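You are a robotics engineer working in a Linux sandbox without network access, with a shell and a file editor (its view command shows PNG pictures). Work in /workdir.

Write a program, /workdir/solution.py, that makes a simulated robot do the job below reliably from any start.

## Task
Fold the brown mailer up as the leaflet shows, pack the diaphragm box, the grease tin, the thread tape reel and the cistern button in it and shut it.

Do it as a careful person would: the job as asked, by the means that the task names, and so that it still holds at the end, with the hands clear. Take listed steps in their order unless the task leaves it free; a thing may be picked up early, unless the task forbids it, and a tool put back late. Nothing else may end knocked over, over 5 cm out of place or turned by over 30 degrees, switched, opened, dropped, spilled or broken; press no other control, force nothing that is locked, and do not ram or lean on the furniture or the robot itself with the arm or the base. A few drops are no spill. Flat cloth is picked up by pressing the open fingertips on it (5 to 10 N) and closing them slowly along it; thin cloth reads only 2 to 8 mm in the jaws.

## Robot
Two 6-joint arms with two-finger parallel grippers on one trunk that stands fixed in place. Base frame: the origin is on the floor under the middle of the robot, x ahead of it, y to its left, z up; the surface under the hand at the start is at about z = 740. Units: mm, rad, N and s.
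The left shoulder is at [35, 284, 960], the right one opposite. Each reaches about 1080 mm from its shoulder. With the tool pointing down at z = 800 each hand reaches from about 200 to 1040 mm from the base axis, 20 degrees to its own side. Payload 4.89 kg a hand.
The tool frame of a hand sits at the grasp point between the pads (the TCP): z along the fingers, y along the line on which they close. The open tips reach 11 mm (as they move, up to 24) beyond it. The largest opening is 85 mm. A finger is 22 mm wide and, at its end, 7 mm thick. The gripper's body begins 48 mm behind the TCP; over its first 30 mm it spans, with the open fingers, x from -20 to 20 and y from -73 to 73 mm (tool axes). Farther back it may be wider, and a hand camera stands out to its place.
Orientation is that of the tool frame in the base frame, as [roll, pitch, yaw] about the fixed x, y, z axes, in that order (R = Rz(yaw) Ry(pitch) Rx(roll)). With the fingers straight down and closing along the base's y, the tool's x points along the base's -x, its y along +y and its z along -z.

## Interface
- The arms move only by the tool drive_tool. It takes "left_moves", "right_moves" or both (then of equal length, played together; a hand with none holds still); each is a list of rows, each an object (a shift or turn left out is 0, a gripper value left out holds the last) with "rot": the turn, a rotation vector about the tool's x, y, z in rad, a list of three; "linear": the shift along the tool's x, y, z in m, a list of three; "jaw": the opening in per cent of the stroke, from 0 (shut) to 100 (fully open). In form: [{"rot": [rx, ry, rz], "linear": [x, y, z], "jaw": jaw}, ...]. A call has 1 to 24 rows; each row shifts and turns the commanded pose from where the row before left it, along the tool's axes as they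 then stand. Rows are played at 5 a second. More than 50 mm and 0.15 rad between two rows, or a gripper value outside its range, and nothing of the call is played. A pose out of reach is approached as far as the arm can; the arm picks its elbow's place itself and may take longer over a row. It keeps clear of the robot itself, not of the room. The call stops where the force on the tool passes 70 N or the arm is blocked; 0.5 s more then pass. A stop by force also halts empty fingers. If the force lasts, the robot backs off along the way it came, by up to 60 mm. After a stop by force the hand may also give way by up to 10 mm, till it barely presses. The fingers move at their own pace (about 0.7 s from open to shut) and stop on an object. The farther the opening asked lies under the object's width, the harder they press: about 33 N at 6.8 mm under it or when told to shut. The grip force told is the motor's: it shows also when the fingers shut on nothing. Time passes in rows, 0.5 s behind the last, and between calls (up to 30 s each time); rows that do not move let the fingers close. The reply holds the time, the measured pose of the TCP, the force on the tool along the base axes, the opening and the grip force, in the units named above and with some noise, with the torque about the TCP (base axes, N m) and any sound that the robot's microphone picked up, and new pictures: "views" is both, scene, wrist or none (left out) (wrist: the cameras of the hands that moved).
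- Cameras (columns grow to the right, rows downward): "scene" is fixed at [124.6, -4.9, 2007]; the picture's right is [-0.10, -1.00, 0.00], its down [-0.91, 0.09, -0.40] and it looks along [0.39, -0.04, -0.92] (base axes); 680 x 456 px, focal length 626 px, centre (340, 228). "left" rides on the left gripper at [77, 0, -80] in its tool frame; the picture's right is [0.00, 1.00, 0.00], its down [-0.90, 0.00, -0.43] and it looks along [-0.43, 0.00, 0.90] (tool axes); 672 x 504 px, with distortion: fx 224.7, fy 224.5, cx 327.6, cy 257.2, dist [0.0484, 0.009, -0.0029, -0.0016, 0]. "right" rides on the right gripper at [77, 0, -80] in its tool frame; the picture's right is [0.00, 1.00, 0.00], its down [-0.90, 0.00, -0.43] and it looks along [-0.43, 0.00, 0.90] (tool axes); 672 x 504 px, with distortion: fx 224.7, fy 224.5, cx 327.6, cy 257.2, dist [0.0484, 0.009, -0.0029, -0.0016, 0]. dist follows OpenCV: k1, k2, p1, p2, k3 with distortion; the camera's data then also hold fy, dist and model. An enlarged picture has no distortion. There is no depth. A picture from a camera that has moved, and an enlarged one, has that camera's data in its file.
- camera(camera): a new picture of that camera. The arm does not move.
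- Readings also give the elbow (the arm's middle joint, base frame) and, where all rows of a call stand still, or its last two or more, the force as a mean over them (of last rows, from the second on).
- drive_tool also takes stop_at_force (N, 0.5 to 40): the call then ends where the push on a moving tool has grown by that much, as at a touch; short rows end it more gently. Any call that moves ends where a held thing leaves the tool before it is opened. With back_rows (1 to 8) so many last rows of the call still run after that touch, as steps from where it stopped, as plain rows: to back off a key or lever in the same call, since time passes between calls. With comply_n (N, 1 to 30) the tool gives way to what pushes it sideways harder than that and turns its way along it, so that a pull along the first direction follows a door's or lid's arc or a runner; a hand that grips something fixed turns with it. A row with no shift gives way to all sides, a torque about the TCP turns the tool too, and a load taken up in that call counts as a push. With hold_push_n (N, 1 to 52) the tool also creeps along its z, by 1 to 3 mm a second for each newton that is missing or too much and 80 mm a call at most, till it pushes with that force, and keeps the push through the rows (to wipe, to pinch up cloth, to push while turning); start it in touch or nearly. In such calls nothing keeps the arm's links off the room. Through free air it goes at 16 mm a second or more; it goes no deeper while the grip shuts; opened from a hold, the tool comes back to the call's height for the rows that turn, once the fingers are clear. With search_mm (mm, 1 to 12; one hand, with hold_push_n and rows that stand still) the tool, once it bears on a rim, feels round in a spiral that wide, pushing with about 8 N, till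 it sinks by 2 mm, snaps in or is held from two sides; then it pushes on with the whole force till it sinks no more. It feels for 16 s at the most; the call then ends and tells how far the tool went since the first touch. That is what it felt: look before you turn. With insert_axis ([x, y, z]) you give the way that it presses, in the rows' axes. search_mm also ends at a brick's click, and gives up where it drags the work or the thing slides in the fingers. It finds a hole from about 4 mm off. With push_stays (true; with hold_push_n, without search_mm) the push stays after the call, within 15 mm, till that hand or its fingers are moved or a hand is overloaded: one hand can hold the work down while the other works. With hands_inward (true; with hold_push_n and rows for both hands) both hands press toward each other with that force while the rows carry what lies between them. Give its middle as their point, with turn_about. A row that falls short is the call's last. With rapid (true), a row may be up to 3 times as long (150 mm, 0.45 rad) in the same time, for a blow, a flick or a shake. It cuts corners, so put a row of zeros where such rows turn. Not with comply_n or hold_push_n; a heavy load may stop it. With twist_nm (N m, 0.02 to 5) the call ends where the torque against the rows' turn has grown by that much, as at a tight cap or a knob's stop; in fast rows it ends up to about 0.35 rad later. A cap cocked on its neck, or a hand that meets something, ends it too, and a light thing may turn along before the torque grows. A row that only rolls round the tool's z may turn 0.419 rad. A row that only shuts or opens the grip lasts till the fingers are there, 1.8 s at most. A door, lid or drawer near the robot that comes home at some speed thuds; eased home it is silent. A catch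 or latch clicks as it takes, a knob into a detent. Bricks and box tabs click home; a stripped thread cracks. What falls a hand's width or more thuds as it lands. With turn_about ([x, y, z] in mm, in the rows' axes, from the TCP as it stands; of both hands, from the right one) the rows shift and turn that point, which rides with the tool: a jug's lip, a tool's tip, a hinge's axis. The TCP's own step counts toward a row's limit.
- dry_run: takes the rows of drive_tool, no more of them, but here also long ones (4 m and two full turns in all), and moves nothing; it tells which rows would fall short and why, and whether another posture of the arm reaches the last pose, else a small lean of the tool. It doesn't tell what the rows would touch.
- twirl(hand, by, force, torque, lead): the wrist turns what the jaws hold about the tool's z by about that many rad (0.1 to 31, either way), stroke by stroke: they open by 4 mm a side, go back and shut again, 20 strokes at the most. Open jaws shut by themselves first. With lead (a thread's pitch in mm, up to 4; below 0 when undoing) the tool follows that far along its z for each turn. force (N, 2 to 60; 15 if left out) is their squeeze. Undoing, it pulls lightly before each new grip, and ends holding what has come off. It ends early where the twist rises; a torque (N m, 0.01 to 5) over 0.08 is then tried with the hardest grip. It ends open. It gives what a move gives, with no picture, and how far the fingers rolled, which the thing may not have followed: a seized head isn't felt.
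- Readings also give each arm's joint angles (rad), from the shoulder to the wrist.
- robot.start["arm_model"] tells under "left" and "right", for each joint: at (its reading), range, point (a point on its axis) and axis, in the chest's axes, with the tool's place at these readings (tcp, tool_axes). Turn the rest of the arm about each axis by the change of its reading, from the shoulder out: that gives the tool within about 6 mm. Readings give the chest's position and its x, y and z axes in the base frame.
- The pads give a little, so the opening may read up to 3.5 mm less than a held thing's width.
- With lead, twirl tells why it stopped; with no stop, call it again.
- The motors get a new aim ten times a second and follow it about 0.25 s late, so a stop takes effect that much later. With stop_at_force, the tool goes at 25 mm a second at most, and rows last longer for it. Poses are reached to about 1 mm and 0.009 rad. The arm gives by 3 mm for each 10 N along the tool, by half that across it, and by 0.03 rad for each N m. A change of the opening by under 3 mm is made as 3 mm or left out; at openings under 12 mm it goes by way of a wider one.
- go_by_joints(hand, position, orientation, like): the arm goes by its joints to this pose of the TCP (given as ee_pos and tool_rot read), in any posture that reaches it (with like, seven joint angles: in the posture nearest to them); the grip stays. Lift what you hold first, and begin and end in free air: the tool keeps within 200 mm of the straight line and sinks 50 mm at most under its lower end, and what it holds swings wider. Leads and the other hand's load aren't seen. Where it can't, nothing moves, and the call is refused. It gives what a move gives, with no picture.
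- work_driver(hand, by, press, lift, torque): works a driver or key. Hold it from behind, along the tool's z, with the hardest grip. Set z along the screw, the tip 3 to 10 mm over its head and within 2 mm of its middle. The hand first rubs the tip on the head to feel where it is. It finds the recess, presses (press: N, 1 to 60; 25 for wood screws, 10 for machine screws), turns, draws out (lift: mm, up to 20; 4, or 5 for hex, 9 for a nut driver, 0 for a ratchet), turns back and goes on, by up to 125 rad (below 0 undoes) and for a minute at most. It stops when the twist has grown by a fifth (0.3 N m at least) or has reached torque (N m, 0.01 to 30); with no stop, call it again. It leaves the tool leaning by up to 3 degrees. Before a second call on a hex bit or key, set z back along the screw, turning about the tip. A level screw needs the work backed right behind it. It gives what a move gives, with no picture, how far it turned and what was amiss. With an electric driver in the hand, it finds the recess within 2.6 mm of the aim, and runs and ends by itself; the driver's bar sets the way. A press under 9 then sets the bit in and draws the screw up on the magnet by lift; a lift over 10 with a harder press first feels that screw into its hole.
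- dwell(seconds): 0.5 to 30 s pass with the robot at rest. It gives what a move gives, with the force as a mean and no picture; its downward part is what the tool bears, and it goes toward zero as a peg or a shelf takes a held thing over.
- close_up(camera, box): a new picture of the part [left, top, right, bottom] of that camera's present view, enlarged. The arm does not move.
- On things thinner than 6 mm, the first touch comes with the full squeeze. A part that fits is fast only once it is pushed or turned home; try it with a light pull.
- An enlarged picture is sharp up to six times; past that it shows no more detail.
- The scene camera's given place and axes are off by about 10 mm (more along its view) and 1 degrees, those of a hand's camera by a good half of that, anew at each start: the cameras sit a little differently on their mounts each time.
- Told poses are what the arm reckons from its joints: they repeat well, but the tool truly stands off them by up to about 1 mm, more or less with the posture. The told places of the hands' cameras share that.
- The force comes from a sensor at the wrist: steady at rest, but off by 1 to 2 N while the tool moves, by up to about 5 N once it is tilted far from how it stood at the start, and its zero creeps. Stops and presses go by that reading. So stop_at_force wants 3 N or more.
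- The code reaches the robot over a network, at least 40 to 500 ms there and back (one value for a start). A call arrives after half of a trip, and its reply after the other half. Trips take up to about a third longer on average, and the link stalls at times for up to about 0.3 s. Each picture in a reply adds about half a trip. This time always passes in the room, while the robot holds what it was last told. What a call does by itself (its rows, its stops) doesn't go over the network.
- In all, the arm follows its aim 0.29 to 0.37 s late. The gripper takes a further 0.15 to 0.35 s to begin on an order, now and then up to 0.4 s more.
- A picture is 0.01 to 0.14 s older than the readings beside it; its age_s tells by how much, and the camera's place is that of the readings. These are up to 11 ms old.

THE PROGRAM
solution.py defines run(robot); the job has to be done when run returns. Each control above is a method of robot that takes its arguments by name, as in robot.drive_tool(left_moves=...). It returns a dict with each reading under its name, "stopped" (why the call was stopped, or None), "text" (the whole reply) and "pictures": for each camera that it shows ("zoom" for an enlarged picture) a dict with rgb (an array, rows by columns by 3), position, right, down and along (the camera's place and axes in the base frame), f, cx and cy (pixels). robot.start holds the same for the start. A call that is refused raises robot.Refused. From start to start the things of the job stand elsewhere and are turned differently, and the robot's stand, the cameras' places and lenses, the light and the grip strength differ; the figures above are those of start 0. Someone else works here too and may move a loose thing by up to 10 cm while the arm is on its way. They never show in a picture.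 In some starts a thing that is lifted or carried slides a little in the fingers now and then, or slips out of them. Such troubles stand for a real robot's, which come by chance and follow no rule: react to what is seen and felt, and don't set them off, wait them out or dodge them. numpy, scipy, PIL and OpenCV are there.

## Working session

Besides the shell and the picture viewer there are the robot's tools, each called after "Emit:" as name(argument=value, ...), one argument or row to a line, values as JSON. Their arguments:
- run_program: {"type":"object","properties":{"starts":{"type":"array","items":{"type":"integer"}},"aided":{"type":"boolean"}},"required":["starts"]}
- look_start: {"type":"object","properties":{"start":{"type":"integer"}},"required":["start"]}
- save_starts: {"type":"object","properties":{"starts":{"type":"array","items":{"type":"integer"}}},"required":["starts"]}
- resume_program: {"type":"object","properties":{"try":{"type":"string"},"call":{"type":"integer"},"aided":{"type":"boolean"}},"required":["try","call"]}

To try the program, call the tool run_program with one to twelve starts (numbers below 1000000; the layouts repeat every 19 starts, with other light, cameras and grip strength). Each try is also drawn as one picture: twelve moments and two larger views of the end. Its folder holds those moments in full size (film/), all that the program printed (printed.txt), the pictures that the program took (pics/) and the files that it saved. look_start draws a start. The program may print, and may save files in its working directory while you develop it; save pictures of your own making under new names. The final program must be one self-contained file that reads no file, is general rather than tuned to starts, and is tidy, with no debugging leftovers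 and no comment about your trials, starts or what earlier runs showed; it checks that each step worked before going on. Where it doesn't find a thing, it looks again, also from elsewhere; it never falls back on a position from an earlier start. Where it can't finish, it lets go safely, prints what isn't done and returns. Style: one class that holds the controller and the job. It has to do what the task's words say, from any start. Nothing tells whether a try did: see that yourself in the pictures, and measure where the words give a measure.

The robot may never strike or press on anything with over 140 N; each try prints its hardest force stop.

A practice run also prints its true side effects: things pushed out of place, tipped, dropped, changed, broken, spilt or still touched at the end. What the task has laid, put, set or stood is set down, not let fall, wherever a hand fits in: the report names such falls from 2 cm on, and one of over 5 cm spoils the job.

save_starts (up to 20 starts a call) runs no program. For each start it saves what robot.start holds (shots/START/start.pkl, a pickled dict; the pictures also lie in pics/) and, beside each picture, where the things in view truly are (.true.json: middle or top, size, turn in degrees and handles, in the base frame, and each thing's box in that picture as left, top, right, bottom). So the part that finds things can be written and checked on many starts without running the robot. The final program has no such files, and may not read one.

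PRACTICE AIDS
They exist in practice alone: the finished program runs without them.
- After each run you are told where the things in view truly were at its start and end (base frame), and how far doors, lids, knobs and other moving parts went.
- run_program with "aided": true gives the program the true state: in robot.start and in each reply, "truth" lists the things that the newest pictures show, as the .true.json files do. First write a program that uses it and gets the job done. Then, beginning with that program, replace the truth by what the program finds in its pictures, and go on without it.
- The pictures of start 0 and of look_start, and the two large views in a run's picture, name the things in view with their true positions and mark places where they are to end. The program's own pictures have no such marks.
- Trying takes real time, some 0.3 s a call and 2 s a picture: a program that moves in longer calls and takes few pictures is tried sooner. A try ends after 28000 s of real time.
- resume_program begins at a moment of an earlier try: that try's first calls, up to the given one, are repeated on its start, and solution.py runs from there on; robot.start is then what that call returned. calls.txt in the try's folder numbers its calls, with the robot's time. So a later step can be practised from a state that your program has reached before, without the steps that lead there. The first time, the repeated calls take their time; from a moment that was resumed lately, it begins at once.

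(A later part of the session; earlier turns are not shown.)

```bash
cd /workdir; sed -n 420,760p dev/main.py
```

```text
        r, g, b = np.moveaxis(rgb, -1, 0)
        amount = {REEL: r - g - abs(g - b), TIN: 2 * g - b - r, BOX: b - r, BUTTON: 2 * np.ptp(rgb, axis=-1)}[name]
        return np.clip(7 * amount / (rgb.max(-1) + 15) - 1.4, 0, 1)

    def match_thing(self, name, views, centre, span, cell):
        """Score, place and turn of the best match for a thing's top within span of centre, on centre's level."""
        half = int(44 / cell)
        xs, ys = (c + cell * np.arange(-half - s // cell, half + s // cell + 1) for c, s in zip(centre, span))
        images, seen = self.lay_out(views, lambda view: view['rgb'], xs, ys, centre[2] + HEIGHT[name])
        edges, colour, total = 0, 0, .02
        for view, image, visible in zip(views, images, seen):
            x, y, z = view['position']
            weight = cv2.erode(np.uint8(visible), np.ones((5, 5))) * (9e4 / ((xs[:, None] - x) ** 2 + (ys - y) ** 2 + (z - 20) ** 2)) ** 2
            level = cv2.GaussianBlur(np.log(image + 10), (0, 0), .8)
            slope = (cv2.Sobel(level, -1, 0, 1) + 1j * cv2.Sobel(level, -1, 1, 0)) / (8 * cell)
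            edges = edges + weight * (slope ** 2).sum(2) / ((abs(slope) ** 2).sum(2) + .0012 / cell)
            colour, total = colour + weight * self.tint(name, image), total + weight
        edges, colour = edges / total, colour / total
        u, v = np.mgrid[-half:half + 1, -half:half + 1] * cell
        best = -np.inf,
        for yaw in np.arange(0, 180, 3 * cell) if name == BOX else [0.]:
            if name == BOX:
                a, b = abs(u * cos(yaw) + v * sin(yaw)) - BOX_LENGTH / 2, abs(v * cos(yaw) - u * sin(yaw)) - WIDTH[name] / 2
                outside, normal = np.maximum(a, b), math.radians(yaw) + np.pi / 2 * (b > a)
            else:
                outside, normal = np.hypot(u, v) - WIDTH[name] / 2, np.arctan2(v, u)
            line = np.exp(-(outside / max(1., .6 * cell)) ** 2)
            score = (correlate(edges.real, line * np.cos(2 * normal)) + correlate(edges.imag, line * np.sin(2 * normal))) / line.sum()
            share = correlate(colour, (outside < -1) / np.sum(outside < -1))
            score *= np.clip({BUTTON: 1.3 - 3 * share, BOX: 8 * share}.get(name, 2 * share), 0, 1)
            _, peak, _, (column, row) = cv2.minMaxLoc(score[half:-half, half:-half])
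            best = max(best, (peak, xs[half + row], ys[half + column], yaw))
        return best[0], vec(best[1], best[2], centre[2]), best[3]

    def spot(self, name, views, centres=None, span=(600, 290)):
        """Notes where a thing lies if the views show it near one of the centres, else anywhere on the table."""
        score, place, yaw = max((self.match_thing(name, views, centre, span, 2.) for centre in centres or [vec(0, self.edge + 300, 0)]),
                                key=lambda match: match[0])
        if score > .45:
            score, place, yaw = self.match_thing(name, views, place, (5, 5), .7)
        if score > .5:
            self.things[name] = place, yaw
        return score > .5

    # ---------------------------------------------------------------- finding

    def survey(self):
        """Finds the blank, calibrates the hand cameras on its outline, and finds the edge and the things."""
        for attempt in range(3):
            centre = vec(40 * attempt, -20 * attempt, 20 * attempt)
            views = self.look_from(centre, 200, 380, 260) + self.look_from(centre, 230, 700, 310)
            self.shape = self.search_blank(views)
            views += self.look_from(self.middle(), 150, -20, 230, spin=90) + self.look_from(self.middle(), 150, 20, 230)
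            self.shape, agreement = self.fit(views, self.search_blank(views), dict(x=50, y=50, yaw=20), calibrate=True)
            self.edge = self.search_edge(views)
            if agreement > .85 and self.edge:
                break
        else:
            raise RuntimeError("the blank or the table's edge was not found")
        for name in WIDTH:
            if not self.spot(name, views):
                self.find(name)

    def find(self, name):
        """Looks round the table for a thing."""
        centre = vec(WORK_X, self.edge, 0)
        for x, y, z, side, back in ((200, 170, 270, 0, 0), (400, 170, 270, 0, 0), (380, 310, 300, 0, -15),
                                    (160, 310, 320, 0, -15), (380, 30, 270, 0, 0), (420, 250, 270, -15, 0)):
            if self.spot(name, self.look_from(centre, x, y, z, 0, side, back)):
                return
        raise RuntimeError(f'the {name} was not found')

    def middle(self):
        origin, axes = panel_frames(self.shape)['base']
        return origin + axes @ MIDDLE

    def observe(self, *ranges):
        """Measures the mailer's pose and its folds; ranges holds (panel, angles) for folds that may have changed."""
        folds = {name: 6 if name in dict(ranges) else 2 for name in list(PANELS)[1:] if self.shape[name] or name in dict(ranges)}
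        flat = not folds
        for raised in (0, 70):
            centre = self.middle() - 30 * Y if flat else vec(self.shape['x'], self.shape['y'], 0)
            ready = [[(centre + (s * 185, -15, 170), attitude(0, s * 22), 0)] for s in SIDES]
            self.use_table_frame()
            if not flat:
                self.move(*ready)
            views = self.look_from(centre, 190, 60, 215 + raised, side=22)
            if not flat:
                self.move(*ready)
            shape = self.scan(views, self.shape, ranges)
            for step in (0, 4, 12):
                for steps in (step * np.arange(-9, 10), step / 2 * np.arange(-5, 6)) if step else ():
                    moves = [('x', shape['x'] + steps), ('y', shape['y'] + steps), ('yaw', shape['yaw'] + steps / 3)]
                    shape = self.scan(views, shape, moves + list(ranges))
                fitted, agreement = self.fit(views, shape, dict(x=20, y=20, yaw=10, **folds))
                if agreement > .7:
                    self.shape = fitted
                    self.use_mailer_frame()
                    return views
            if flat:
                self.shape = self.search_blank(views)
        raise RuntimeError('the mailer was not recognised')

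    # ---------------------------------------------------------------- taking and setting down

    def clearance(self, name, tip, R, width):
        """The least room between the open hand at a thing and the other things or the mailer."""
        fingers = [tip + s * (width / 2 + 7) * R[:, 1] for s in SIDES]
        room = [np.linalg.norm((finger - place)[:2]) - 12 - (35 if other == BOX else WIDTH[other] / 2)
                for other, (place, _) in self.things.items() if other != name and place[2] + HEIGHT[other] > tip[2]
                for finger in fingers]
        card = placed(self.shape, *RIM[:2])
        card = card[card[:, 2] > 8]
        balls = [((0, s * y, -z), radius) for s in SIDES for y, z, radius in ((width / 2 + 6, 25, 12), (50, 80, 22))]
        for centre, radius in balls + [((70, 0, -110), 35), ((0, 0, -160), 62)]:
            room += list(np.linalg.norm(card - tip - R @ centre, axis=1) - radius)
        return min(room, default=99)

    def choose_grasp(self, name, leans, lengthwise):
        """Hand, axes and width of the best grasp that is within reach, or None."""
        place, yaw = self.things[name]
        hand = HANDS[int(place[0] > WORK_X)]
        away = place - SHOULDERS[hand]
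        facing = math.degrees(math.atan2(-away[0], away[1]))
        if name == BOX:
            ways = [(wrap(yaw + 90 * k), WIDTH[BOX] if k % 2 else BOX_LENGTH) for k in range(4) if k % 2 or lengthwise]
        else:
            ways = [(spin, WIDTH[name]) for spin in range(-90, 91, 15)]
        best, least = None, np.inf
        for spin, width in ways:
            for lean in leans:
                R = turn(Z, spin) @ attitude(back=-lean)
                room = self.clearance(name, place + 7 * Z, R, width + 22)
                cost = abs(spin - facing / 2) / 10 + lean + width + 5 * max(0, 12 - room)
                if abs(spin) <= 105 and room > -3 and spare_reach(hand, place + 7 * Z, R) > 0 and cost < least:
                    best, least = (hand, R, width), cost
        return best

    def pick(self, name, depth, leans, lengthwise=False):
        """Takes a thing with the fingertips depth above its foot; gives hand and width, or None for no grasp."""
        for _ in range(6):
            grasp = self.choose_grasp(name, leans, lengthwise)
            if not grasp:
                return None
            (hand, R, width), (place, yaw) = grasp, self.things[name]
            self.approach(hand, place, R, width + 22)
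            if not self.spot(name, self.look(hand), [place], (120, 120)):
                self.find(name)
                continue
            if np.linalg.norm(self.things[name][0] - place) > 10 or abs(wrap(2 * (self.things[name][1] - yaw))) > 20:
                continue
            R, place = turn(Z, wrap(2 * (self.things[name][1] - yaw)) / 2) @ R, self.things[name][0]
            self.go(hand, (place + 50 * Z, R), (place + 27 * Z, R))
            if self.go(hand, (place + depth * Z, R), speed=25, stop_at_force=7):
                self.go(hand, (place + depth * Z, R, width + 4))
                if abs(self.grip(hand, width - 8) - width + 1) < 3.5:
                    self.carrying = hand
                    return hand, width
                self.grip(hand, width + 22)
            self.go(hand, (place + 75 * Z, R), speed=100)
        raise RuntimeError(f'the {name} could not be taken')

    def approach(self, hand, place, R, width):
        """Brings one open hand over a place on the table, round the mailer, and the other out of its way."""
        self.use_table_frame()
        paths = []
        for other, side in zip(HANDS, SIDES):
            here = self.tip(other)[0]
            path = [((here[0], here[1], max(here[2], 75)), None)]
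            if other == hand:
                path += [(place + 75 * Z + max(0, here[2] - 130) * Z, R, width), (place + 75 * Z, R)]
            elif side * (here[0] - place[0]) < 330:
                path += [((place[0] + side * 340, self.edge + 100, 220), attitude())]
            paths.append(path)
        self.move(*paths)

    def check_held(self, name, hand, width):
        if abs(self.now[hand + '_grip_width'] - width + 1) > 4.5:
            raise RuntimeError(f'the {name} slipped out')

    def set_down(self, name, hand, width, tip):
        """Lowers the held thing till it touches, with the fingertips near tip, and opens the hand."""
        self.go(hand, (tip + 10 * Z, None), speed=80)
        self.check_held(name, hand, width)
        self.go(hand, (tip - 5 * Z, None), speed=10, stop_at_force=4)
        self.carrying = None
        self.go(hand, (self.tip(hand)[0] + .5 * Z, None))
        self.grip(hand, width + 8)

    def in_the_way(self, places):
        """Which places the blank sweeps over on its way to the edge, or the hands need for folding."""
        near = abs(places[:, 0] - WORK_X) < 270
        if not any(self.shape[name] for name in PANELS):
            start, goal, yaw = self.middle(), self.blank_goal(), wrap(self.shape['yaw'])
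            corner = vec(start[0], goal[1], 0)
            for k in np.linspace(0, 1, 15):
                for middle, angle in ((start + k * (corner - start), yaw), (corner + k * (goal - corner), yaw), (goal, k * yaw)):
                    rim = middle + (RIM[1][::3] - MIDDLE) @ turn(Z, angle).T
                    near |= np.linalg.norm(places[:, None] - rim, axis=2).min(1) < 62
        return near

    def park(self, name):
        """Sets a thing aside where it is out of the way and easy to take."""
        for _ in range(4):
            try:
                held = self.pick(name, 5, (PACKING_LEAN, 20, 28), lengthwise=True)
                if not held:
                    break
                (hand, width), start = held, self.things[name][0]
                tip, R = self.tip(hand)
                side = SIDES[HANDS.index(hand)]
                spots = np.array([(WORK_X + side * x, self.edge + y, 0) for x in range(290, 560, 10) for y in range(70, 291, 10)])
                cost = np.linalg.norm(spots - start, axis=1) + abs(spots[:, 0] - WORK_X) / 2
                for shift in (0, 12 * X, -12 * X, 12 * Y, -12 * Y):
                    cost += 1000 * self.in_the_way(spots + shift)
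                for other, (place, _) in self.things.items():
                    cost += 50 * (other != name) * np.maximum(0, 98 - np.linalg.norm(spots - place, axis=1))
                spot = spots[cost.argmin()]
                spin = math.degrees(math.atan2(-R[1, 1], -R[0, 1]))
                self.go(hand, (tip + 30 * Z, R), speed=100)
                self.go(hand, ((tip[0], min(tip[1], self.edge + 300), tip[2] + 30), R), (spot + 35 * Z, turn(Z, -spin) @ R), speed=160)
                self.set_down(name, hand, width, spot + 5 * Z)
                self.things[name] = spot, self.things[name][1] - spin
                self.go(hand, (spot + 75 * Z, None, width + 22))
                if self.spot(name, self.look(hand), [spot], (30, 30)):
                    return
            except RuntimeError as error:
                print(f'Setting the {name} aside:', error)
                self.withdraw()
        raise RuntimeError(f'the {name} could not be set aside')

    # ---------------------------------------------------------------- bringing the blank to the edge

    def blank_goal(self):
        return vec(WORK_X, self.edge + 56.5, 0) + MIDDLE

    def choose_cage(self):
        """Two notches (place, way out) that hold the blank between two fingers, and the turn that they allow."""
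        neck, corner, tuck = vec((115, 113.8, 0), (24, 6, 0)), vec((150.3, -65.7, 0), (11, -11, 0)), vec((90.5, 218.6, 0), (11, 8, 0))
        mirror, wanted, best, least = vec(-1, 1, 1), -wrap(self.shape['yaw']), None, np.inf
        for pair in ((neck * mirror, neck), (corner * mirror, tuck), (tuck * mirror, corner)):
            for cage in (pair, pair[::-1]):
                places = [self.origin + self.axes @ notch.sum(0) for notch in cage]
                slant = math.degrees(math.atan2(*(places[1] - places[0])[1::-1]))
                swing = np.clip(slant + wanted, -52, 52) - slant
                spare = min(spare_reach(hand, place, attitude()) for hand, place in zip(HANDS, places))
                cost = abs(wanted - swing) + 10 * max(0, abs(slant) - 54) + 2 * (pair[1] is not neck)
                if abs(slant) < 60 and spare > 0 and cost < least:
                    best, least = (cage, swing), cost
        return best

    def draw_blank_in(self):
        """Presses on the blank with one hand and draws it nearer, for when it lies too far off for both."""
        start = self.middle()
        way, R = 70 * unit(self.blank_goal() - start), attitude(back=-25)
        hand = HANDS[int(start[0] > 0)]
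        start = against(start - 50 * Y + CARD * Z, Z, R)
        self.approach(hand, start, R, 0)
        self.go(hand, (start + 10 * Z, R))
        self.go(hand, (start - 3 * Z, R), (start - 3 * Z + way, R), (start + 90 * Z + way, R), speed=50)

    def push_blank(self):
        """One stroke toward the edge with two shut hands whose tips stand in notches of the blank."""
        self.use_mailer_frame()
        choice = self.choose_cage()
        if not choice:
            return self.draw_blank_in()
        (cage, swing), shape, start = choice, self.shape, self.middle()
        R = attitude(spin=0 if cos(shape['yaw'] + swing / 2) > 0 else 180)
        self.move(*[[(p + out + 110 * Z, R, 0)] for p, out in cage], rate=42)
        self.shape, agreement = self.fit(self.look(*HANDS), shape, dict(x=10, y=10, yaw=5))
        moved, self.shape = np.linalg.norm(self.middle() - start), shape
        if agreement < .6 or moved > 4:
            return None
        self.move(*[[(p + out + 8 * Z, R)] for p, out in cage])
        self.move(*[[(p + out + .7 * Z, R), (p + .7 * Z, R)] for p, out in cage], speed=40)
        way = self.blank_goal() - start
        legs = [(way * Y, 0)] + [(way, angle) for angle in np.linspace(0, swing, 1 + math.ceil(abs(swing) / 5))]
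        paths = [[(MIDDLE + self.axes.T @ shift + turn(Z, angle) @ (p - MIDDLE) + .7 * Z, turn(Z, angle) @ R)
                  for shift, angle in legs] for p, _ in cage]
        self.move(*paths, speed=110)
        self.move(*[[(path[-1][0] + turn(Z, swing) @ out / 3 + z * Z, None) for z in (0, 110)] for path, (_, out) in zip(paths, cage)])
        x, y, _ = start + way - turn(Z, shape['yaw'] + swing) @ MIDDLE
        self.shape = {**shape, 'x': x, 'y': y, 'yaw': wrap(shape['yaw'] + swing)}

    def place_blank(self):
        for _ in range(10):
            blocking = [name for name, (place, _) in self.things.items() if self.in_the_way(place[None])[0]]
            for name in blocking:
                self.park(name)
            miss = self.middle() - self.blank_goal()
            if not blocking:
                if abs(wrap(self.shape['yaw'])) < 1.3 and abs(miss[1]) < 2.1 and abs(miss[0]) < 15:
                    return self.use_mailer_frame()
                self.push_blank()
            views = self.observe()
            for name in WIDTH:
                self.spot(name, views)
        raise RuntimeError("the blank could not be brought to the table's edge")

    # ---------------------------------------------------------------- folding the tray

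    def achieve(self, what, action, ranges, done):
        """Does a folding step, again and harder if need be, until the measured shape says that it is done."""
        for attempt in range(3):
            self.use_mailer_frame()
            try:
                action(attempt)
            except RuntimeError as error:
                print(f'{what}:', error)
                self.withdraw()
            self.observe(*ranges)
            if done(self.shape):
                return
        raise RuntimeError(f'{what} did not work')

    def pin(self, hand, x, y, R, depth):
        """Holds the card down: the arm gives, so that it presses with about 2 N for each mm of depth."""
        self.go(hand, (against((x, y, CARD - depth), Z, R), R), speed=50)

    def unpin(self, hand):
        x, y, _ = self.tip(hand)[0]
        self.go(hand, ((x, y, 15), None), ((x, y - 12, 100), None))

    @staticmethod
    def behind_lid(angle, x=None, reach=None):
        """The right fingertip behind the back wall and the lid when these stand at angle."""
        R = attitude(-90, np.interp(angle, (50, 100), (55, 20)), np.interp(angle, (25, 80, 95, 140), (0, 36, 36, 0)))
        x = np.interp(angle, (20, 70, 100, 115), (104, 92, 40, 20)) if x is None else x
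        reach = np.interp(angle, (70, 100, 120, 140), (112, 100, 95, 37)) if reach is None else reach
        out = vec(0, sin(angle), -cos(angle))
        return against(vec(x, 56.5 + reach * cos(angle), 1.5 + reach * sin(angle)) + 1.5 * out, out, R), R

    def fold_back_wall(self, attempt):
        """Pressing on the overhang tips the lid up for a finger to get under it and fold it far over."""
        up, rod, leant, flank = attitude(), attitude(-90, 55), attitude(back=-18), attitude(-90, -18)
        self.move(left=[((0, -100, 120), up, 60), ((0, -100, 12), up)], right=[((190, 168, 120), rod, 0), ((155, 168, 30), rod)])
        self.go('left', ((0, -100, -7), up), speed=40)
        self.go('right', ((145, 168, 13), rod), ((106, 168, 13), rod), speed=100)
        self.go('left', ((0, -100, 3), up), speed=15)
        self.go('left', ((0, -100, 25), up), ((15, -12, 35), leant, 75))
```

```bash
cd /workdir; sed -n 760,1070p dev/main.py; cat dev/tail.py; cat dev/ghost.py
```

```text
        self.go('left', ((0, -100, 25), up), ((15, -12, 35), leant, 75))
        self.pin('left', 15, -12, leant, 10)
        self.go('right', *[self.behind_lid(a) for a in (*range(10, 111, 10), *range(100, 39, -10))], speed=100)
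        self.go('left', ((15, -12, 15), leant), ((15, -20, 40), leant), ((-172, -10, 50), flank), ((-172, 0, 15), flank), rate=42)
        self.pin('left', -172, 0, flank, 16)
        self.go('right', *[self.behind_lid(a) for a in range(50, 151, 10)], speed=100)
        self.go('right', (self.behind_lid(155)[0] - (10 + 4 * attempt) * Z, None), speed=30)
        self.robot.dwell(seconds=9)
        self.go('right', *[self.behind_lid(a, 20, 37 if a > 105 else 60) for a in range(150, 89, -10)],
                self.behind_lid(80, 70, 90), self.behind_lid(65, 110, 100),
                ((170, 130, 100), attitude(-90, 45, 15)), ((210, 110, 130), attitude(-45, 30)), speed=130)
        self.go('left', ((-172, 0, 30), flank), ((-172, -10, 120), flank, 0))

    @staticmethod
    def before_front_wall(angle, gap=0.):
        """The right fingertip under or before the front wall when that stands at angle."""
        lean = np.interp(angle, (60, 110), (30, 0))
        R, hinge = attitude(0, 18, -lean), vec(40, -56.5, 1.5)
        along, out = vec(0, -cos(angle), sin(angle)), vec(0, -sin(angle), -cos(angle))
        if angle < 90 - lean:
            face, down = vec(0, cos(lean), sin(lean)), vec(0, sin(lean), -cos(lean))
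            return hinge + 48 * along + 1.5 * out + 14 * down - (11 + gap) * face, R
        return against(hinge + np.interp(angle, (100, 160), (34, 38)) * along + (1.5 + gap) * out, out, R), R

    def fold_front_wall(self, attempt):
        post = attitude(0, -19, -11)
        start, R = self.before_front_wall(0, 2)
        self.move(left=[((-90, -15, 120), post, 0), ((-32, -2, 70), post), ((-32, 11, 20), post)],
                  right=[((200, -40, 150), attitude(0, 18), 0), (start + (20, -25, 100), attitude(0, 18, -15))])
        self.pin('left', -32, 11, post, 17)
        self.go('right', (start + (0, -16, 20), R), (start + (0, -10, -10), R), (start + (0, 0, -8), R), speed=120)
        self.go('right', *[self.before_front_wall(a) for a in range(0, 151, 10)], speed=55)
        self.go('right', (self.before_front_wall(155)[0] - (10 + 4 * attempt) * Z, None), speed=30)
        self.robot.dwell(seconds=9)
        self.go('right', *[self.before_front_wall(a) for a in range(150, 69, -10)], self.before_front_wall(70, 15), speed=80)
        self.go('right', (self.before_front_wall(70, 15)[0] + (40, 0, 90), attitude(0, 20, -10)))
        self.unpin('left')

    @staticmethod
    def outside_ear(side, end, angle, gap=0.):
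        """A fingertip outside an ear (end: -1 front, 1 back) when that is turned in by angle."""
        if end > 0:
            R = attitude(0, side * 40, np.interp(angle, (35, 85), (0, -24)))
        else:
            R = attitude(0, side * np.interp(angle, (35, 80), (25, 40)))
        along, out = vec(side * cos(angle), -end * sin(angle), 0), vec(side * sin(angle), end * cos(angle), 0)
        hinge = vec(side * 89.8, end * 56.5, np.interp(angle, (35, 90), (10, 17)))
        return against(hinge + np.interp(angle, (0, 30, 60), (44, 40, 34)) * along + (1.5 + gap) * out, out, R), R

    def fold_ears(self, side):
        work, other = HANDS[::-side]
        post = attitude(0, -side * 14, -10)
        sweep = (*range(0, 161, 16), 130, 110, 90)
        start, R = self.outside_ear(side, -1, 0, 46)
        self.move(**{other: [((-side * 60, -10, 110), post, 0), ((-side * 25, 6, 20), post)],
                     work: [(start + (side * 40, -10, 100), R, 0)]})
        self.pin(other, -side * 25, 6, post, 10)
        self.go(work, (start, R))
        self.go(work, *[self.outside_ear(side, -1, a) for a in sweep], speed=60)
        start, R = self.outside_ear(side, 1, 0, 44)
        self.go(work, ((side * 135, -10, 22), R), ((side * 172, 30, 22), R), ((side * 172, start[1], 22), R), (start, R), speed=120)
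        self.go(work, *[self.outside_ear(side, 1, a) for a in sweep], speed=60)
        self.go(work, ((side * 140, 0, 30), None), ((side * 160, -10, 110), attitude(0, side * 25)), speed=120)
        self.unpin(other)

    def slide_tray(self, inset):
        """Takes the tray by its front wall and slides it, square to the edge, till its middle is inset behind that."""
        def slide(_):
            R = attitude(90, 8)
            self.go('right', ((60, -60, 120), R, 36), ((38, -60, 70), R), ((34, -59, 22), R), ((34, -56.5, 22), R, 6))
            self.grip('right', 0)
            self.shape.update(y=self.edge + inset, yaw=0.)
            self.use_mailer_frame()
            self.go('right', ((34, -56.5, 22), R), speed=70)
            self.grip('right', 30)
            self.go('right', ((44, -58, 110), R))

        self.achieve('Sliding the tray', slide, (),
                     lambda shape: abs(shape['y'] - self.edge - inset) < inset / 10 + 3 and abs(shape['yaw']) < 5)

    @staticmethod
    def fork(side, x, y, z, lean, width=40.):
        """The open hand, leant outward, with its inner fingertip x from the tray's middle at height z."""
        reach = width / 2 + 3.75
        R = attitude(0, side * lean, np.interp(lean, (25, 55), (-10, 3)))
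        return vec(side * (x + reach * cos(lean)), y, z - reach * sin(lean)), R, width

    def roll_side(self, side):
        """Lifts a side at its overhanging corner, rolls it over the ears and presses its tabs home."""
        work, other = HANDS[::-side]
        post, up, thumb = attitude(-side * 45, -side * 16, -9), attitude(back=-10), attitude(side * 90, 0, -10)
        self.move(**{other: [((-side * 60, -10, 120), post, 0), ((-side * 32, 4, 20), post)],
                     work: [self.fork(side, 220, -46, 120, 40, 0), self.fork(side, 220, -48, 25, 58, 0)]})
        self.pin(other, -side * 38, 4, post, 14)
        self.go(work, self.fork(side, 210, -48, -20, 58, 0), self.fork(side, 175, -48, -20, 58, 0), speed=100)
        path = []
        for a in range(0, 91, 10):
            off = np.interp(a, (0, 30, 90), (16, 6, 3))
            path.append(self.fork(side, 93.3 + 80 * cos(a) + off * sin(a), np.interp(a, (35, 80), (-46, 0)),
                                  1.5 + 80 * sin(a) - off * cos(a), 58, 40 * (a > 60)))
        self.go(work, *path, speed=80)
        roll = ((84, 82, 58), (70, 78, 50), (61, 68, 40), (57, 56, 32), (56, 44, 20), (56, 32, 8), (57, 14, 0), (72, 13, -5))
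        self.go(work, *[self.fork(side, x, 0, z, lean) for x, z, lean in roll], speed=50)
        for attempt in range(3):
            self.go(work, ((side * 91, 0, 12), up, 22), speed=30)
            self.grip(work, 0)
            clicked = 'click' in self.now['text']
            self.grip(work, 26)
            self.go(work, ((side * 89, -12, 72), up), ((side * 89, -22, 76), attitude(side * 45, 0, -12), 0), ((side * 88, -12, 72), thumb))
            self.go(work, (against((side * 87, -7, 55), Z, thumb), thumb), speed=60)
            self.go(work, (against((side * 87, -7, 35 - 4 * attempt), Z, thumb), thumb), speed=20)
            if clicked or 'click' in self.now['text']:
                break
            self.go(work, ((side * 88, -12, 76), thumb), ((side * 80, -12, 76), up, 50), ((side * 80, 0, 13), up))
        else:
            raise RuntimeError('the tabs did not click')
        self.go(work, ((side * 88, -9, 60), thumb), ((side * 150, -35, 120), attitude(side * 45, side * 15, -10)))
        self.unpin(other)
        self.shape.update({work + ' wall': 90., work + ' top': 90., work + ' lining': 90., 'front': 90., 'back': 90.})

    def raise_walls(self):
        ears = [(f'{hand} {end} ear', range(-45, 16, 10)) for end in ('front', 'back') for hand in HANDS]
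        self.achieve('Folding the back wall', self.fold_back_wall,
                     [('back', range(0, 121, 6)), ('lid', range(-6, 25, 3)), *ears[2:]], lambda shape: shape['back'] > 86)
        self.achieve('Folding the front wall', self.fold_front_wall,
                     [('front', range(0, 91, 6)), *ears[:2]], lambda shape: shape['front'] > 83)

    def turn_ears_in(self):
        for hand, side in zip(HANDS[::-1], SIDES[::-1]):
            ears = [f'{hand} {end} ear' for end in ('front', 'back')]
            self.shape.update(dict.fromkeys(ears, 90.))
            self.achieve(f'Turning the {hand} ears in', lambda _: self.fold_ears(side),
                         [(ear, range(-40, 91, 10)) for ear in ears] + [('back', range(70, 101, 3))],
                         lambda shape: min(shape[ear] for ear in ears) > 55)

    def roll_sides(self):
        self.slide_tray(16)
        for hand, side in zip(HANDS[::-1], SIDES[::-1]):
            self.achieve(f'Rolling the {hand} side', lambda _: self.roll_side(side),
                         [(hand + ' wall', range(0, 91, 10))], lambda shape: min(shape[hand + ' wall'], shape[hand + ' lining']) > 80)
        self.slide_tray(90)

    # ---------------------------------------------------------------- packing

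    def slot(self, name):
        """Where a thing's foot belongs, in the mailer's frame: the four lie in two stacks, clear of the wings and flap."""
        x, below = STACKS[name]
        return vec(x, 4, CARD + HEIGHT.get(below, 0))

    def stow(self, name):
        depth = 5 if STACKS[name][1] else 7.5
        held = self.pick(name, depth, (PACKING_LEAN,))
        if not held:
            return self.park(name)
        (hand, width), R, goal = held, attitude(back=-PACKING_LEAN), self.slot(name)
        self.use_mailer_frame()
        tip = self.tip(hand)[0]
        if abs(tip[0]) > 100:
            side = np.sign(tip[0])
            self.go(hand, (tip + 30 * Z, None), speed=100)
            self.go(hand, ((side * 215, -15, 36), R), ((side * 145, -8, 72), R), speed=160)
        else:
            self.go(hand, ((tip[0], tip[1], 72), None), speed=100)
        self.go(hand, ((goal[0], goal[1], 70), R), speed=160)
        self.set_down(name, hand, width, goal + depth * Z)
        self.go(hand, ((goal[0], goal[1], 70), R))

    def seen_in_tray(self, name):
        """Looks into the tray from above and notes the thing's place if it is there."""
        self.use_mailer_frame()
        hand, side = min(zip(HANDS, SIDES), key=lambda pair: abs(self.tip(pair[0])[0][0]))
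        R, here = attitude(back=-PACKING_LEAN), self.tip(hand)[0]
        if abs(here[0]) > 100:
            self.go(hand, ((here[0], here[1], max(here[2], 110)), None), ((side * max(215, abs(here[0])), -15, 130), R))
        self.go(hand, ((self.slot(name)[0], 0, 105), R, 80))
        views = self.look(hand)
        self.go(hand, ((side * 215, -20, 120), R))
        return self.spot(name, views, [self.origin + (CARD + z) * Z for z in (0, HEIGHT.get(STACKS[name][1], 19))], (70, 40))

    def pack(self, name):
        for _ in range(6):
            try:
                self.stow(name)
            except RuntimeError as error:
                print(f'Packing the {name}:', error)
                self.withdraw()
                self.observe()
            if not self.seen_in_tray(name):
                self.find(name)
            elif np.linalg.norm(self.axes.T @ (self.things[name][0] - self.origin) - self.slot(name)) < 13:
                return
        raise RuntimeError(f'the {name} could not be packed')

    # ---------------------------------------------------------------- the lid

    def use_lid_frame(self):
        """The mailer's frame as it would be if the lid stood exactly upright on a square tray."""
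        p, R = panel_frames(self.shape)['lid']
        self.axes = R @ turn(X, -90)
        self.origin = p + R @ (0, 104.4, 1.5) - self.axes @ (0, 56.5, 49.4)

    def fold_wing(self, side):
        """Turns a wing in with the front finger and pinches it flat on the lid."""
        hand, R = HANDS[side > 0], attitude(-side * 90, side * 60)
        arc = [((side * (87.4 + 27 * cos(a) + 1.5 * sin(a)), 77.5 - 27 * sin(a) + 1.5 * cos(a), 98), R) for a in range(0, 91, 15)]
        self.go(hand, ((side * 150, 92, 115), R, 27), ((side * 114, 92, 98), R))
        self.go(hand, *arc, ((side * 40, 50.5, 96), R), speed=60)
        self.go(hand, ((side * 40, 54, 96), R, 12))
        self.grip(hand, 0)

    @staticmethod
    def outside_flap(angle, gap=0.):
        R, along, out = attitude(0, -30), vec(0, -sin(angle), cos(angle)), vec(0, cos(angle), sin(angle))
        return against(vec(-5, 56.5, 159) + 31 * along + (1.5 + gap) * out, out, R), R

    def crease_lid(self, attempt):
        """The right hand holds the lid while the left folds the flap; then each hand creases a wing."""
        self.use_lid_frame()
        R, start = attitude(-90, 55), self.outside_flap(0, 16)
        self.move(left=[((-200, 20, 240), start[1], 0)], right=[((190, 20, 200), R, 44), ((150, 56.5, 175), R)])
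        self.go('right', ((61, 56.5, 112), R), speed=100)
        self.grip('right', 0)
        self.go('left', (start[0] + (-60, 0, 50), None), start)
        self.go('left', *[self.outside_flap(a) for a in (*range(0, 121, 15), 125)], speed=60)
        self.robot.dwell(seconds=6)
        self.go('left', *[self.outside_flap(a) for a in (105, 85, 65)], self.outside_flap(60, 20),
                ((-170, 70, 200), attitude(45, -45)), speed=130)
        self.fold_wing(-1)
        self.grip('right', 30)
        self.go('right', ((150, 56.5, 170), R))
        self.fold_wing(1)
        self.move(*[[((s * 42, 58.5 - width / 2, 97), None, width) for width in range(16, 45, 4)] + [((s * 42, 36.5, 97), None, 70)]
                    for s in SIDES])
        self.move(*[[((s * 140, 36.5, 120), None), ((s * 190, 10, 170), attitude(-s * 45, s * 30))] for s in SIDES])

    @staticmethod
    def on_lid(angle, gap=0.):
        """The open right hand with its front finger on the lid; from 60 degrees on, its rear one backs the tray."""
        lean = np.interp(angle, (0, 30, 60, 90), (8, 18, 40, 10))
        along, out, across = vec(0, -sin(angle), cos(angle)), vec(0, cos(angle), sin(angle)), vec(0, cos(lean), -sin(lean))
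        reach = np.interp(angle, (0, 20, 40, 60, 75, 90), (86, 80, 66, 52.5, 55, 57))
        tip = vec(-10, 56.5, 49.4) + reach * along + (1.5 + gap) * out + across * (30 + 7.5 * (out @ across > 0))
        return tip + 4.1 * vec(0, sin(lean), cos(lean)), attitude(-90, 22, lean), 60

    @staticmethod
    def on_flap(lid, flap, reach=30., gap=0.):
        R, angle = attitude(0, -18, -33), lid + flap
        along, out = vec(0, -sin(angle), cos(angle)), vec(0, cos(angle), sin(angle))
        return against(vec(-5, 56.5 - 109.6 * sin(lid), 49.4 + 109.6 * cos(lid)) + reach * along + (1.5 + gap) * out, out, R), R

    def tuck_lid_in(self, attempt):
        """The right hand lowers the lid while the left first holds the tray and then guides the flap inside."""
        start, (above, R), hold = self.on_lid(-8, gap=8), self.on_flap(58, 55, gap=14), attitude(-90, -22)
        self.move(left=[((-140, -15, 130), hold, 0), ((-100, -15, 75), hold), ((-96, -15, 58), hold)],
                  right=[(start[0] + (190, 0, 10), start[1], 60), (start[0] + (140, 0, 0), None), start])
        self.go('left', ((-96, -15, 40), hold), speed=40)
        self.go('right', *[self.on_lid(a) for a in range(-8, 57, 8)], self.on_lid(62), speed=60)
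        self.go('left', ((-97, -15, 58), hold), ((-115, -70, 72), attitude(-60, -25, -10)),
                ((-70, -115, above[2]), attitude(-20, -20, -25)), (above, R))
        self.go('left', *[self.on_flap(59, a) for a in range(60, 121, 10)], self.on_flap(59, 122), speed=60)
        for steps in (((64, 122, 28), (68, 121, 25)), ((73, 117, 17), (77, 112, 10))):
            self.move(left=[self.on_flap(*step) for step in steps], right=[self.on_lid(step[0] + 3) for step in steps], speed=30)
        self.go('left', ((-15, -85, 68), R), ((-130, -90, 130), attitude(0, -18, -20)))
        self.go('right', self.on_lid(86), self.on_lid(90), self.on_lid(90, gap=-2), speed=25)
        self.robot.dwell(seconds=8)
        self.go('right', self.on_lid(90, gap=10), ((150, -40, 170), None))

    def prepare_lid(self):
        self.observe(('lid', range(-10, 21, 3)))
        wings = [hand + ' wing' for hand in HANDS]
        self.shape.update(dict.fromkeys(wings, 95.), flap=64.)
        self.achieve('Creasing the lid', self.crease_lid,
                     [('lid', range(-10, 21, 3)), ('flap', range(0, 101, 8))] + [(wing, range(0, 111, 10)) for wing in wings],
                     lambda shape: shape['flap'] > 40 and min(shape[wing] for wing in wings) > 70)

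    def shut(self):
        self.shape.update(lid=90., flap=90.)
        self.achieve('Shutting the lid', self.tuck_lid_in, [('lid', range(0, 91, 5)), ('flap', range(50, 91, 10))],
                     lambda shape: shape['lid'] > 83)

    # ---------------------------------------------------------------- the job

    def work(self):
        steps = [('find the mailer and the things', self.survey),
                 ("bring the blank to the table's edge", self.place_blank),
                 ('raise the front and back wall', self.raise_walls),
                 ('turn the ears in', self.turn_ears_in),
                 ('roll the side walls over', self.roll_sides),
                 *[(f'pack the {name}', lambda name=name: self.pack(name)) for name in STACKS],
                 ('fold the wings and the flap', self.prepare_lid),
                 ('shut the lid', self.shut)]
        for index, (_, step) in enumerate(steps):
            try:
                step()
            except (RuntimeError, self.robot.Refused) as error:
                print(f'Stopped: {error}. Not done:', '; '.join(what for what, _ in steps[index:]))
                try:
                    self.withdraw()
                except (RuntimeError, self.robot.Refused) as error:
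                    print('The hands could not be drawn back:', error)
                return
        print('The mailer is folded, packed and shut.')


def run(robot):
    MailerPacker(robot).work()


import pickle, time
NAMES = {'front wall': 'front', 'back wall': 'back', 'tuck flap': 'flap'}
AB = lambda n: ''.join(w[0] for w in n.split()).upper() + ('n' if 'wing' in n else '') if ' ' in n else n


class Dev(MailerPacker):
    override = True

    def log(self, *a):
        with open('log.txt', 'a') as f:
            print(f"{self.now['clock']:.0f}", *a, file=f)

    def play(self, steps, **options):
        stopped = super().play(steps, **options)
        extra = [l for l in self.now['text'].split('\n') if l and not l.startswith(('clock', 'left_', 'right_', 'chest', 'stops so far', 'left joints allow', 'right joints allow'))]
        if extra and 'views' not in options and not (stopped and ('stop_at_force' in options and 'left the' not in stopped or 'left the tool' in stopped and not self.carrying)):
            self.log('   TEXT', ' '.join(extra)[:200])
        return stopped

    def look(self, *hands):
        views = super().look(*hands)
        self.looks = getattr(self, 'looks', 0) + 1
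        T = self.now.get('truth') or []
        T = T['things'] if isinstance(T, dict) else T
        self.T, self.true = {t['name']: t for t in T}, {}
        for n, t in self.T.items():
            if n == 'brown mailer':
                p = TABLE_AXES.T @ (t['centre'] - TABLE_ORIGIN)
                self.true.update(x=p[0], y=p[1], yaw=wrap(t['yaw'] + 90.))
            elif 'now' in t and n.startswith('brown mailer '):
                n = n[13:]
                self.true[NAMES.get(n, n.replace('lid wing', 'wing').replace('outer wall', 'wall').replace('wall top', 'top').replace('inner wall', 'lining'))] = t['now']
        return views

    def fit(self, *a, **k):
        shape, self.agreement = super().fit(*a, **k)
        return shape, self.agreement

    def compare(self, tag):
        s, t = self.shape, self.true
        self.log(tag, f"L{self.looks} q={self.agreement:.2f} ({s['x']:.0f},{s['y'] - self.edge:.1f},{s['yaw']:.1f})",
                 'err ' + ','.join(f"{wrap(s[k] - t[k]):.1f}" for k in ('x', 'y', 'yaw')) if 'x' in t else '',
                 *[f"{AB(n)}={s[n]:.0f}" + (f"/{t[n]:.0f}" if n in t else '') for n in list(PANELS)[1:] if abs(s[n]) > 2 or abs(t.get(n, 0)) > 2])

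    def survey(self):
        super().survey()
        self.compare(f'survey edge {self.edge}')

    def observe(self, *ranges):
        before, views = dict(self.shape), None
        try:
            views = super().observe(*ranges)
        except RuntimeError as e:
            self.log('OBSERVE FAILED', e)
            if not (self.true and self.override):
                raise
        self.compare('  observe')
        self.saved = getattr(self, 'saved', []) + [dict(look=self.looks, before=before, ranges=[(n, list(r)) for n, r in ranges], true=self.true, after=dict(self.shape), mounts=self.mounts, edge=self.edge)]
        pickle.dump(self.saved, open('observed.pkl', 'wb'))
        if self.override:
            bad = [k for k, v in self.true.items() if abs(wrap(self.shape[k] - v)) > (2.5 if k in ('x', 'y', 'yaw') else 3 if k in ('back', 'lid', 'front') else 15)]
            if bad:
                self.log('    OVERRIDE', *map(AB, bad))
                self.shape.update({k: float(self.true[k]) for k in bad})
            self.use_mailer_frame()
        return views or self.look(*HANDS)

    def match_thing(self, *a):
        r = super().match_thing(*a)
        self.score = r[0]
        return r

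    def spot(self, name, views, centres=None, span=(600, 290)):
        ok = super().spot(name, views, centres, span)
        t = self.T.get(name)
        err = np.round(self.things[name][0] - TABLE_AXES.T @ (t['centre'] - TABLE_ORIGIN) + HEIGHT[name] / 2 * Z) if ok and t else None
        if centres or (err is not None and abs(err).max() > 3):
            self.log('    spot', name[:4], f'L{self.looks} {self.score:.2f}', np.int32(self.things[name][0] - (0, self.edge, 0)) if ok else 'NOT SEEN', 'err', err, f"tilt {t['tilt']}" if t and t['tilt'] else '')
        return ok

    def set_down(self, name, hand, width, tip):
        super().set_down(name, hand, width, tip)
        self.log('    down', name[:4], np.round(self.tip(hand)[0] - tip, 1))

    def withdraw(self):
        self.log('WITHDRAW')
        super().withdraw()


def announce(name):
    def method(self, *a, **k):
        self.log(name, *a)
        try:
            return getattr(MailerPacker, name)(self, *a, **k)
        except Exception as e:
            self.log('ERROR in', name, str(e)[:150])
            raise
    setattr(Dev, name, method)


for name in 'park push_blank find fold_back_wall fold_front_wall fold_ears slide_tray roll_side stow crease_lid tuck_lid_in draw_blank_in'.split():
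    announce(name)


def run(robot):
    Dev(robot).work()
"""Runs main's whole job on the IK ghost with perfect sight, for the 19 layouts."""
import sys,io,contextlib,traceback; from reach import Ghost; from data import truth; from main import *
EDGE={0:370,1:570,2:420,3:470,4:420,5:420,6:470,7:520,8:570,9:420,10:520,11:420,12:420,13:470,14:420,15:470,16:420,17:420,18:520}
class G(Ghost):
    class Refused(Exception): pass
    def where(s):
        return '>'.join([f'{f.name}' for f in traceback.extract_stack() if f.filename.endswith('main.py') and f.name not in('play','move','go','grip','pin','unpin','work','<lambda>','achieve','hover')][-2:])
class J(MailerPacker):
    def look(s,*h): s.robot.t+=1.5; return []
    def search_blank(s,v): return dict(s.shape or s.s0)
    def search_edge(s,v): return s.e0
    def scan(s,v,sh,r): return {**sh,**{n:90. for n,_ in r if n in('back','front')}}
    def fit(s,v,sh,*a,**k): return dict(sh),1
    def spot(s,n,v,c=None,span=None):
        s.things.setdefault(n,s.t0[n]); return True
    def grip(s,h,w): super().grip(h,w); s.robot.t+=1; return w+7
    def check_held(s,*a): pass
    def stow(s,n):
        super().stow(n)
        if abs(s.tip('left')[0][0])<100 or abs(s.tip('right')[0][0])<100: s.things[n]=(s.origin+s.axes@s.slot(n),90)
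    def park(s,n): a=s.things[n][0]; super().park(n); s.log.append(f'{n[:4]}{np.int32(a-(WORK_X,s.edge,0))[:2]}>{np.int32(s.things[n][0]-(WORK_X,s.edge,0))[:2]}')
    def push_blank(s): s.log.append('push'); super().push_blank()
for n in eval(sys.argv[1]):
    T=truth(n); g=G(); j=J(g); j.log=[]; t=T['brown mailer']; to=lambda c:TABLE_AXES.T@(vec(*c)*(1,1,0))
    p=to(t['centre']); j.s0={**dict.fromkeys(PANELS,0.),'x':p[0],'y':p[1],'yaw':wrap(t['yaw']+90.)}; j.e0=EDGE[n]; j.t0={k:(to(T[k]['centre']),T[k]['yaw']+90) for k in WIDTH}
    print(n,EDGE[n],end=' '); j.work(); print('   t',round(g.t),*j.log); g.report(reach=8,jm=int(sys.argv[2]),sing=12,low=12)
```

```bash
cd /workdir; for s in 0 8 11 13 18; do echo "== $s"; grep -v "spot" runs/038_start$s/log.txt | cut -c1-170 | head -40; done
```

```text
== 0
17 survey edge 370.5 L4 q=0.98 (-36,165.0,-14.0) err 0.6,0.5,0.0
17 park diaphragm box
44     down diap [0.8 0.3 0.9]
46 park grease tin
69     down grea [-0.4 -0.7  1.4]
74   observe L9 q=0.98 (-36,164.8,-13.9) err 0.5,0.3,0.1
74 push_blank
90   observe L11 q=1.00 (-44,55.7,-2.5) err 0.6,0.2,0.5
90 push_blank
104   observe L13 q=0.99 (-44,58.6,-0.6) err -0.1,1.1,0.4
104 fold_back_wall 0
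166   observe L14 q=0.91 (-45,58.4,-0.1) err 0.6,0.9,-0.1 back=94 LBE=-28/-28 RBE=-29/-28 RWn=0/14
166 fold_front_wall 0
174    TEXT right hand out of reach, approached as far as the arm can: row 4 (row 4: the arm would meet the robot's body; short by 5.0 mm and 0.017 rad)
174 ERROR in fold_front_wall out of reach
174 WITHDRAW
187   observe L15 q=0.90 (-48,56.4,-0.0) err 0.9,0.9,-0.0 back=93 LBE=-28/-28 RBE=-29/-28 RWn=0/14
187 fold_front_wall 1
192    TEXT stopped in row 3 (left hand): the force on the tool passed its limit at 71 N (the readings are from after the stop); the commanded pose is now the measured on
192 ERROR in fold_front_wall stopped in row 3 (left hand): the force on the tool passed its limit at 71 N (the readings are from after the stop); the commanded pose is no
192 WITHDRAW
203   observe L16 q=0.91 (-48,56.6,-0.0) err 0.6,1.1,-0.0 back=92 LBE=-28/-28 RBE=-28/-28 RWn=0/14
203 fold_front_wall 2
209    TEXT right hand out of reach, approached as far as the arm can: row 4 (row 4: the arm would meet the robot's body; short by 5.0 mm and 0.017 rad)
209 ERROR in fold_front_wall out of reach
209 WITHDRAW
221   observe L17 q=0.91 (-51,55.5,0.1) err 0.0,1.0,0.1 back=92 LBE=-28/-28 RBE=-28/-28 RWn=0/14
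221 WITHDRAW
== 8
17 survey edge 570.0 L4 q=0.97 (122,207.7,167.0) err 0.3,-0.3,0.0
17 park grease tin
44     down grea [0.3 0.3 0.4]
51   observe L7 q=0.99 (123,207.6,167.0) err 0.7,-0.4,0.0
51 push_blank
72   observe L9 q=0.97 (32,89.1,117.3) err 1.0,-0.9,0.3
72 push_blank
92   observe L11 q=0.98 (17,112.6,86.7) err 0.1,-0.4,-0.3
92 push_blank
111   observe L13 q=0.98 (-3,79.8,29.4) err 0.9,-0.2,0.4
111 push_blank
127   observe L15 q=0.99 (-29,40.5,9.7) err 0.9,0.5,-0.3
127 push_blank
141   observe L17 q=0.99 (-43,49.2,5.2) err 0.9,0.2,0.2
141 push_blank
156   observe L19 q=0.99 (-45,53.0,3.1) err 0.7,-0.0,0.1
156 push_blank
170   observe L21 q=0.98 (-46,54.1,2.3) err 0.9,0.1,0.3
170 push_blank
185   observe L23 q=0.99 (-47,54.7,1.9) err 0.4,0.7,-0.1
185 push_blank
199   observe L25 q=0.99 (-47,54.5,1.7) err 0.3,0.5,-0.3
199 WITHDRAW
== 11
17 survey edge 419.0 L4 q=0.98 (-57,192.6,-0.3) err -0.2,-0.4,-0.3
17 park thread tape reel
42     down thre [-0.4  0.6  0.9]
44 park cistern button
64     down cist [ 0.2 -0.7  1.2]
72   observe L9 q=0.98 (-57,192.6,-0.3) err -0.2,-0.4,-0.3
72 push_blank
88   observe L11 q=0.98 (-57,56.6,-0.5) err 0.5,-0.4,-0.5
88 fold_back_wall 0
146   observe L12 q=0.92 (-58,55.5,-0.2) err 0.4,-0.5,-0.2 back=94 LBE=-27/-26 RBE=-25/-26 RWn=0/14
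146 fold_front_wall 0
157    TEXT stopped in row 16 (left hand): the force on the tool passed its limit at 70 N (the readings are from after the stop); the commanded pose is now the measured o
157 ERROR in fold_front_wall stopped in row 16 (left hand): the force on the tool passed its limit at 70 N (the readings are from after the stop); the commanded pose is n
157 WITHDRAW
168   observe L13 q=0.93 (-58,88.5,8.8) err -0.3,-0.5,-0.2 front=76 back=92 lid=-2/1 LFE=-3 LBE=-27/-26 RFE=-3/-1 RBE=-25/-26 RWn=0/14
168     OVERRIDE lid
168 fold_front_wall 1
204   observe L14 q=0.93 (-58,90.5,9.8) err -0.4,-0.5,-0.2 front=96 back=90 LFE=-45 LBE=-27/-26 RFE=-43/-44 RBE=-25/-26 RWn=0/14
204 fold_ears 1
231   observe L15 q=0.89 (-93,103.8,42.8) err -0.3,-1.2,-0.2 front=96 back=85/85 LFE=-45 LBE=-27/-26 RFE=-3/-70 RBE=-29 RWn=0/14
231     OVERRIDE RFE
231 fold_ears 1
260   observe L16 q=0.91 (-99,105.7,39.6) err -0.9,-0.3,-0.4 front=96 back=81 LFE=-45 LBE=-27/-26 RFE=90/-70 RBE=72/75 RWn=0/14
260     OVERRIDE RFE
260 fold_ears 1
288   observe L17 q=0.90 (-99,106.1,39.4) err -0.2,-0.9,0.4 front=96 back=81 LFE=-45 LBE=-26/-26 RFE=90/-70 RBE=80/77 RWn=0/14
288     OVERRIDE RFE
288 WITHDRAW
== 13
18 survey edge 469.0 L4 q=0.98 (-148,275.0,-180.1) err -0.2,0.0,-0.1
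18 park diaphragm box
44     down diap [0.5 0.4 0.7]
46 park grease tin
64     down grea [-0.3 -1.1  1.5]
67 park thread tape reel
86     down thre [-0.2  1.4  1. ]
92   observe L11 q=1.00 (-148,275.0,-180.1) err 0.1,0.0,-0.1
92 push_blank
118   observe L14 q=0.99 (-7,290.2,153.4) err 0.5,-0.8,-0.6
118 park thread tape reel
139     down thre [ 0.6 -2.6  1.1]
146   observe L17 q=0.99 (-7,290.4,153.4) err 0.5,-0.6,-0.6
146 push_blank
165   observe L19 q=0.95 (13,138.3,106.4) err -0.6,-0.7,-0.6
165 push_blank
188   observe L22 q=0.98 (48,141.9,60.3) err -0.2,-0.1,0.3
188 park cistern button
210     down cist [ 0.2 -0.5  0.9]
216   observe L25 q=0.98 (48,142.1,60.3) err -0.3,0.1,0.3
216 push_blank
234   observe L27 q=0.98 (6,79.3,26.0) err -0.3,0.3,0.0
234 park cistern button
255     down cist [ 0.2 -1.   1.7]
260   observe L30 q=0.98 (5,79.1,26.0) err -0.5,0.1,-0.0
260 push_blank
276   observe L32 q=0.98 (-10,53.9,10.3) err -0.1,-0.1,0.3
276 push_blank
291   observe L34 q=0.99 (-17,49.3,7.8) err 0.1,0.3,-0.2
291 WITHDRAW
== 18
17 survey edge 521.0 L4 q=0.98 (-37,136.2,13.7) err -0.5,1.2,-0.3
17 park cistern button
41     down cist [-1.1 -0.6  0.9]
46   observe L7 q=0.99 (-38,136.0,13.8) err -0.6,1.0,-0.2
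46 push_blank
61   observe L9 q=1.00 (-37,52.6,3.7) err -1.1,1.6,-0.3
61 push_blank
75   observe L11 q=1.00 (-39,52.9,3.3) err -1.0,0.9,0.3
75 push_blank
91   observe L13 q=1.00 (-40,53.4,3.0) err -0.9,1.4,0.0
91 push_blank
105   observe L15 q=1.00 (-41,53.7,2.9) err -1.1,1.7,-0.1
105 push_blank
118   observe L17 q=1.00 (-41,54.5,2.8) err -0.4,1.5,-0.2
118 push_blank
132   observe L19 q=1.00 (-42,54.4,2.8) err -0.8,1.4,-0.2
132 push_blank
147   observe L21 q=1.00 (-42,54.5,2.7) err -0.5,1.5,-0.3
147 push_blank
160   observe L23 q=1.00 (-43,54.7,2.5) err -1.0,1.7,0.5
160 push_blank
175   observe L25 q=1.00 (-43,54.8,2.5) err -1.1,0.8,0.5
175 WITHDRAW
```

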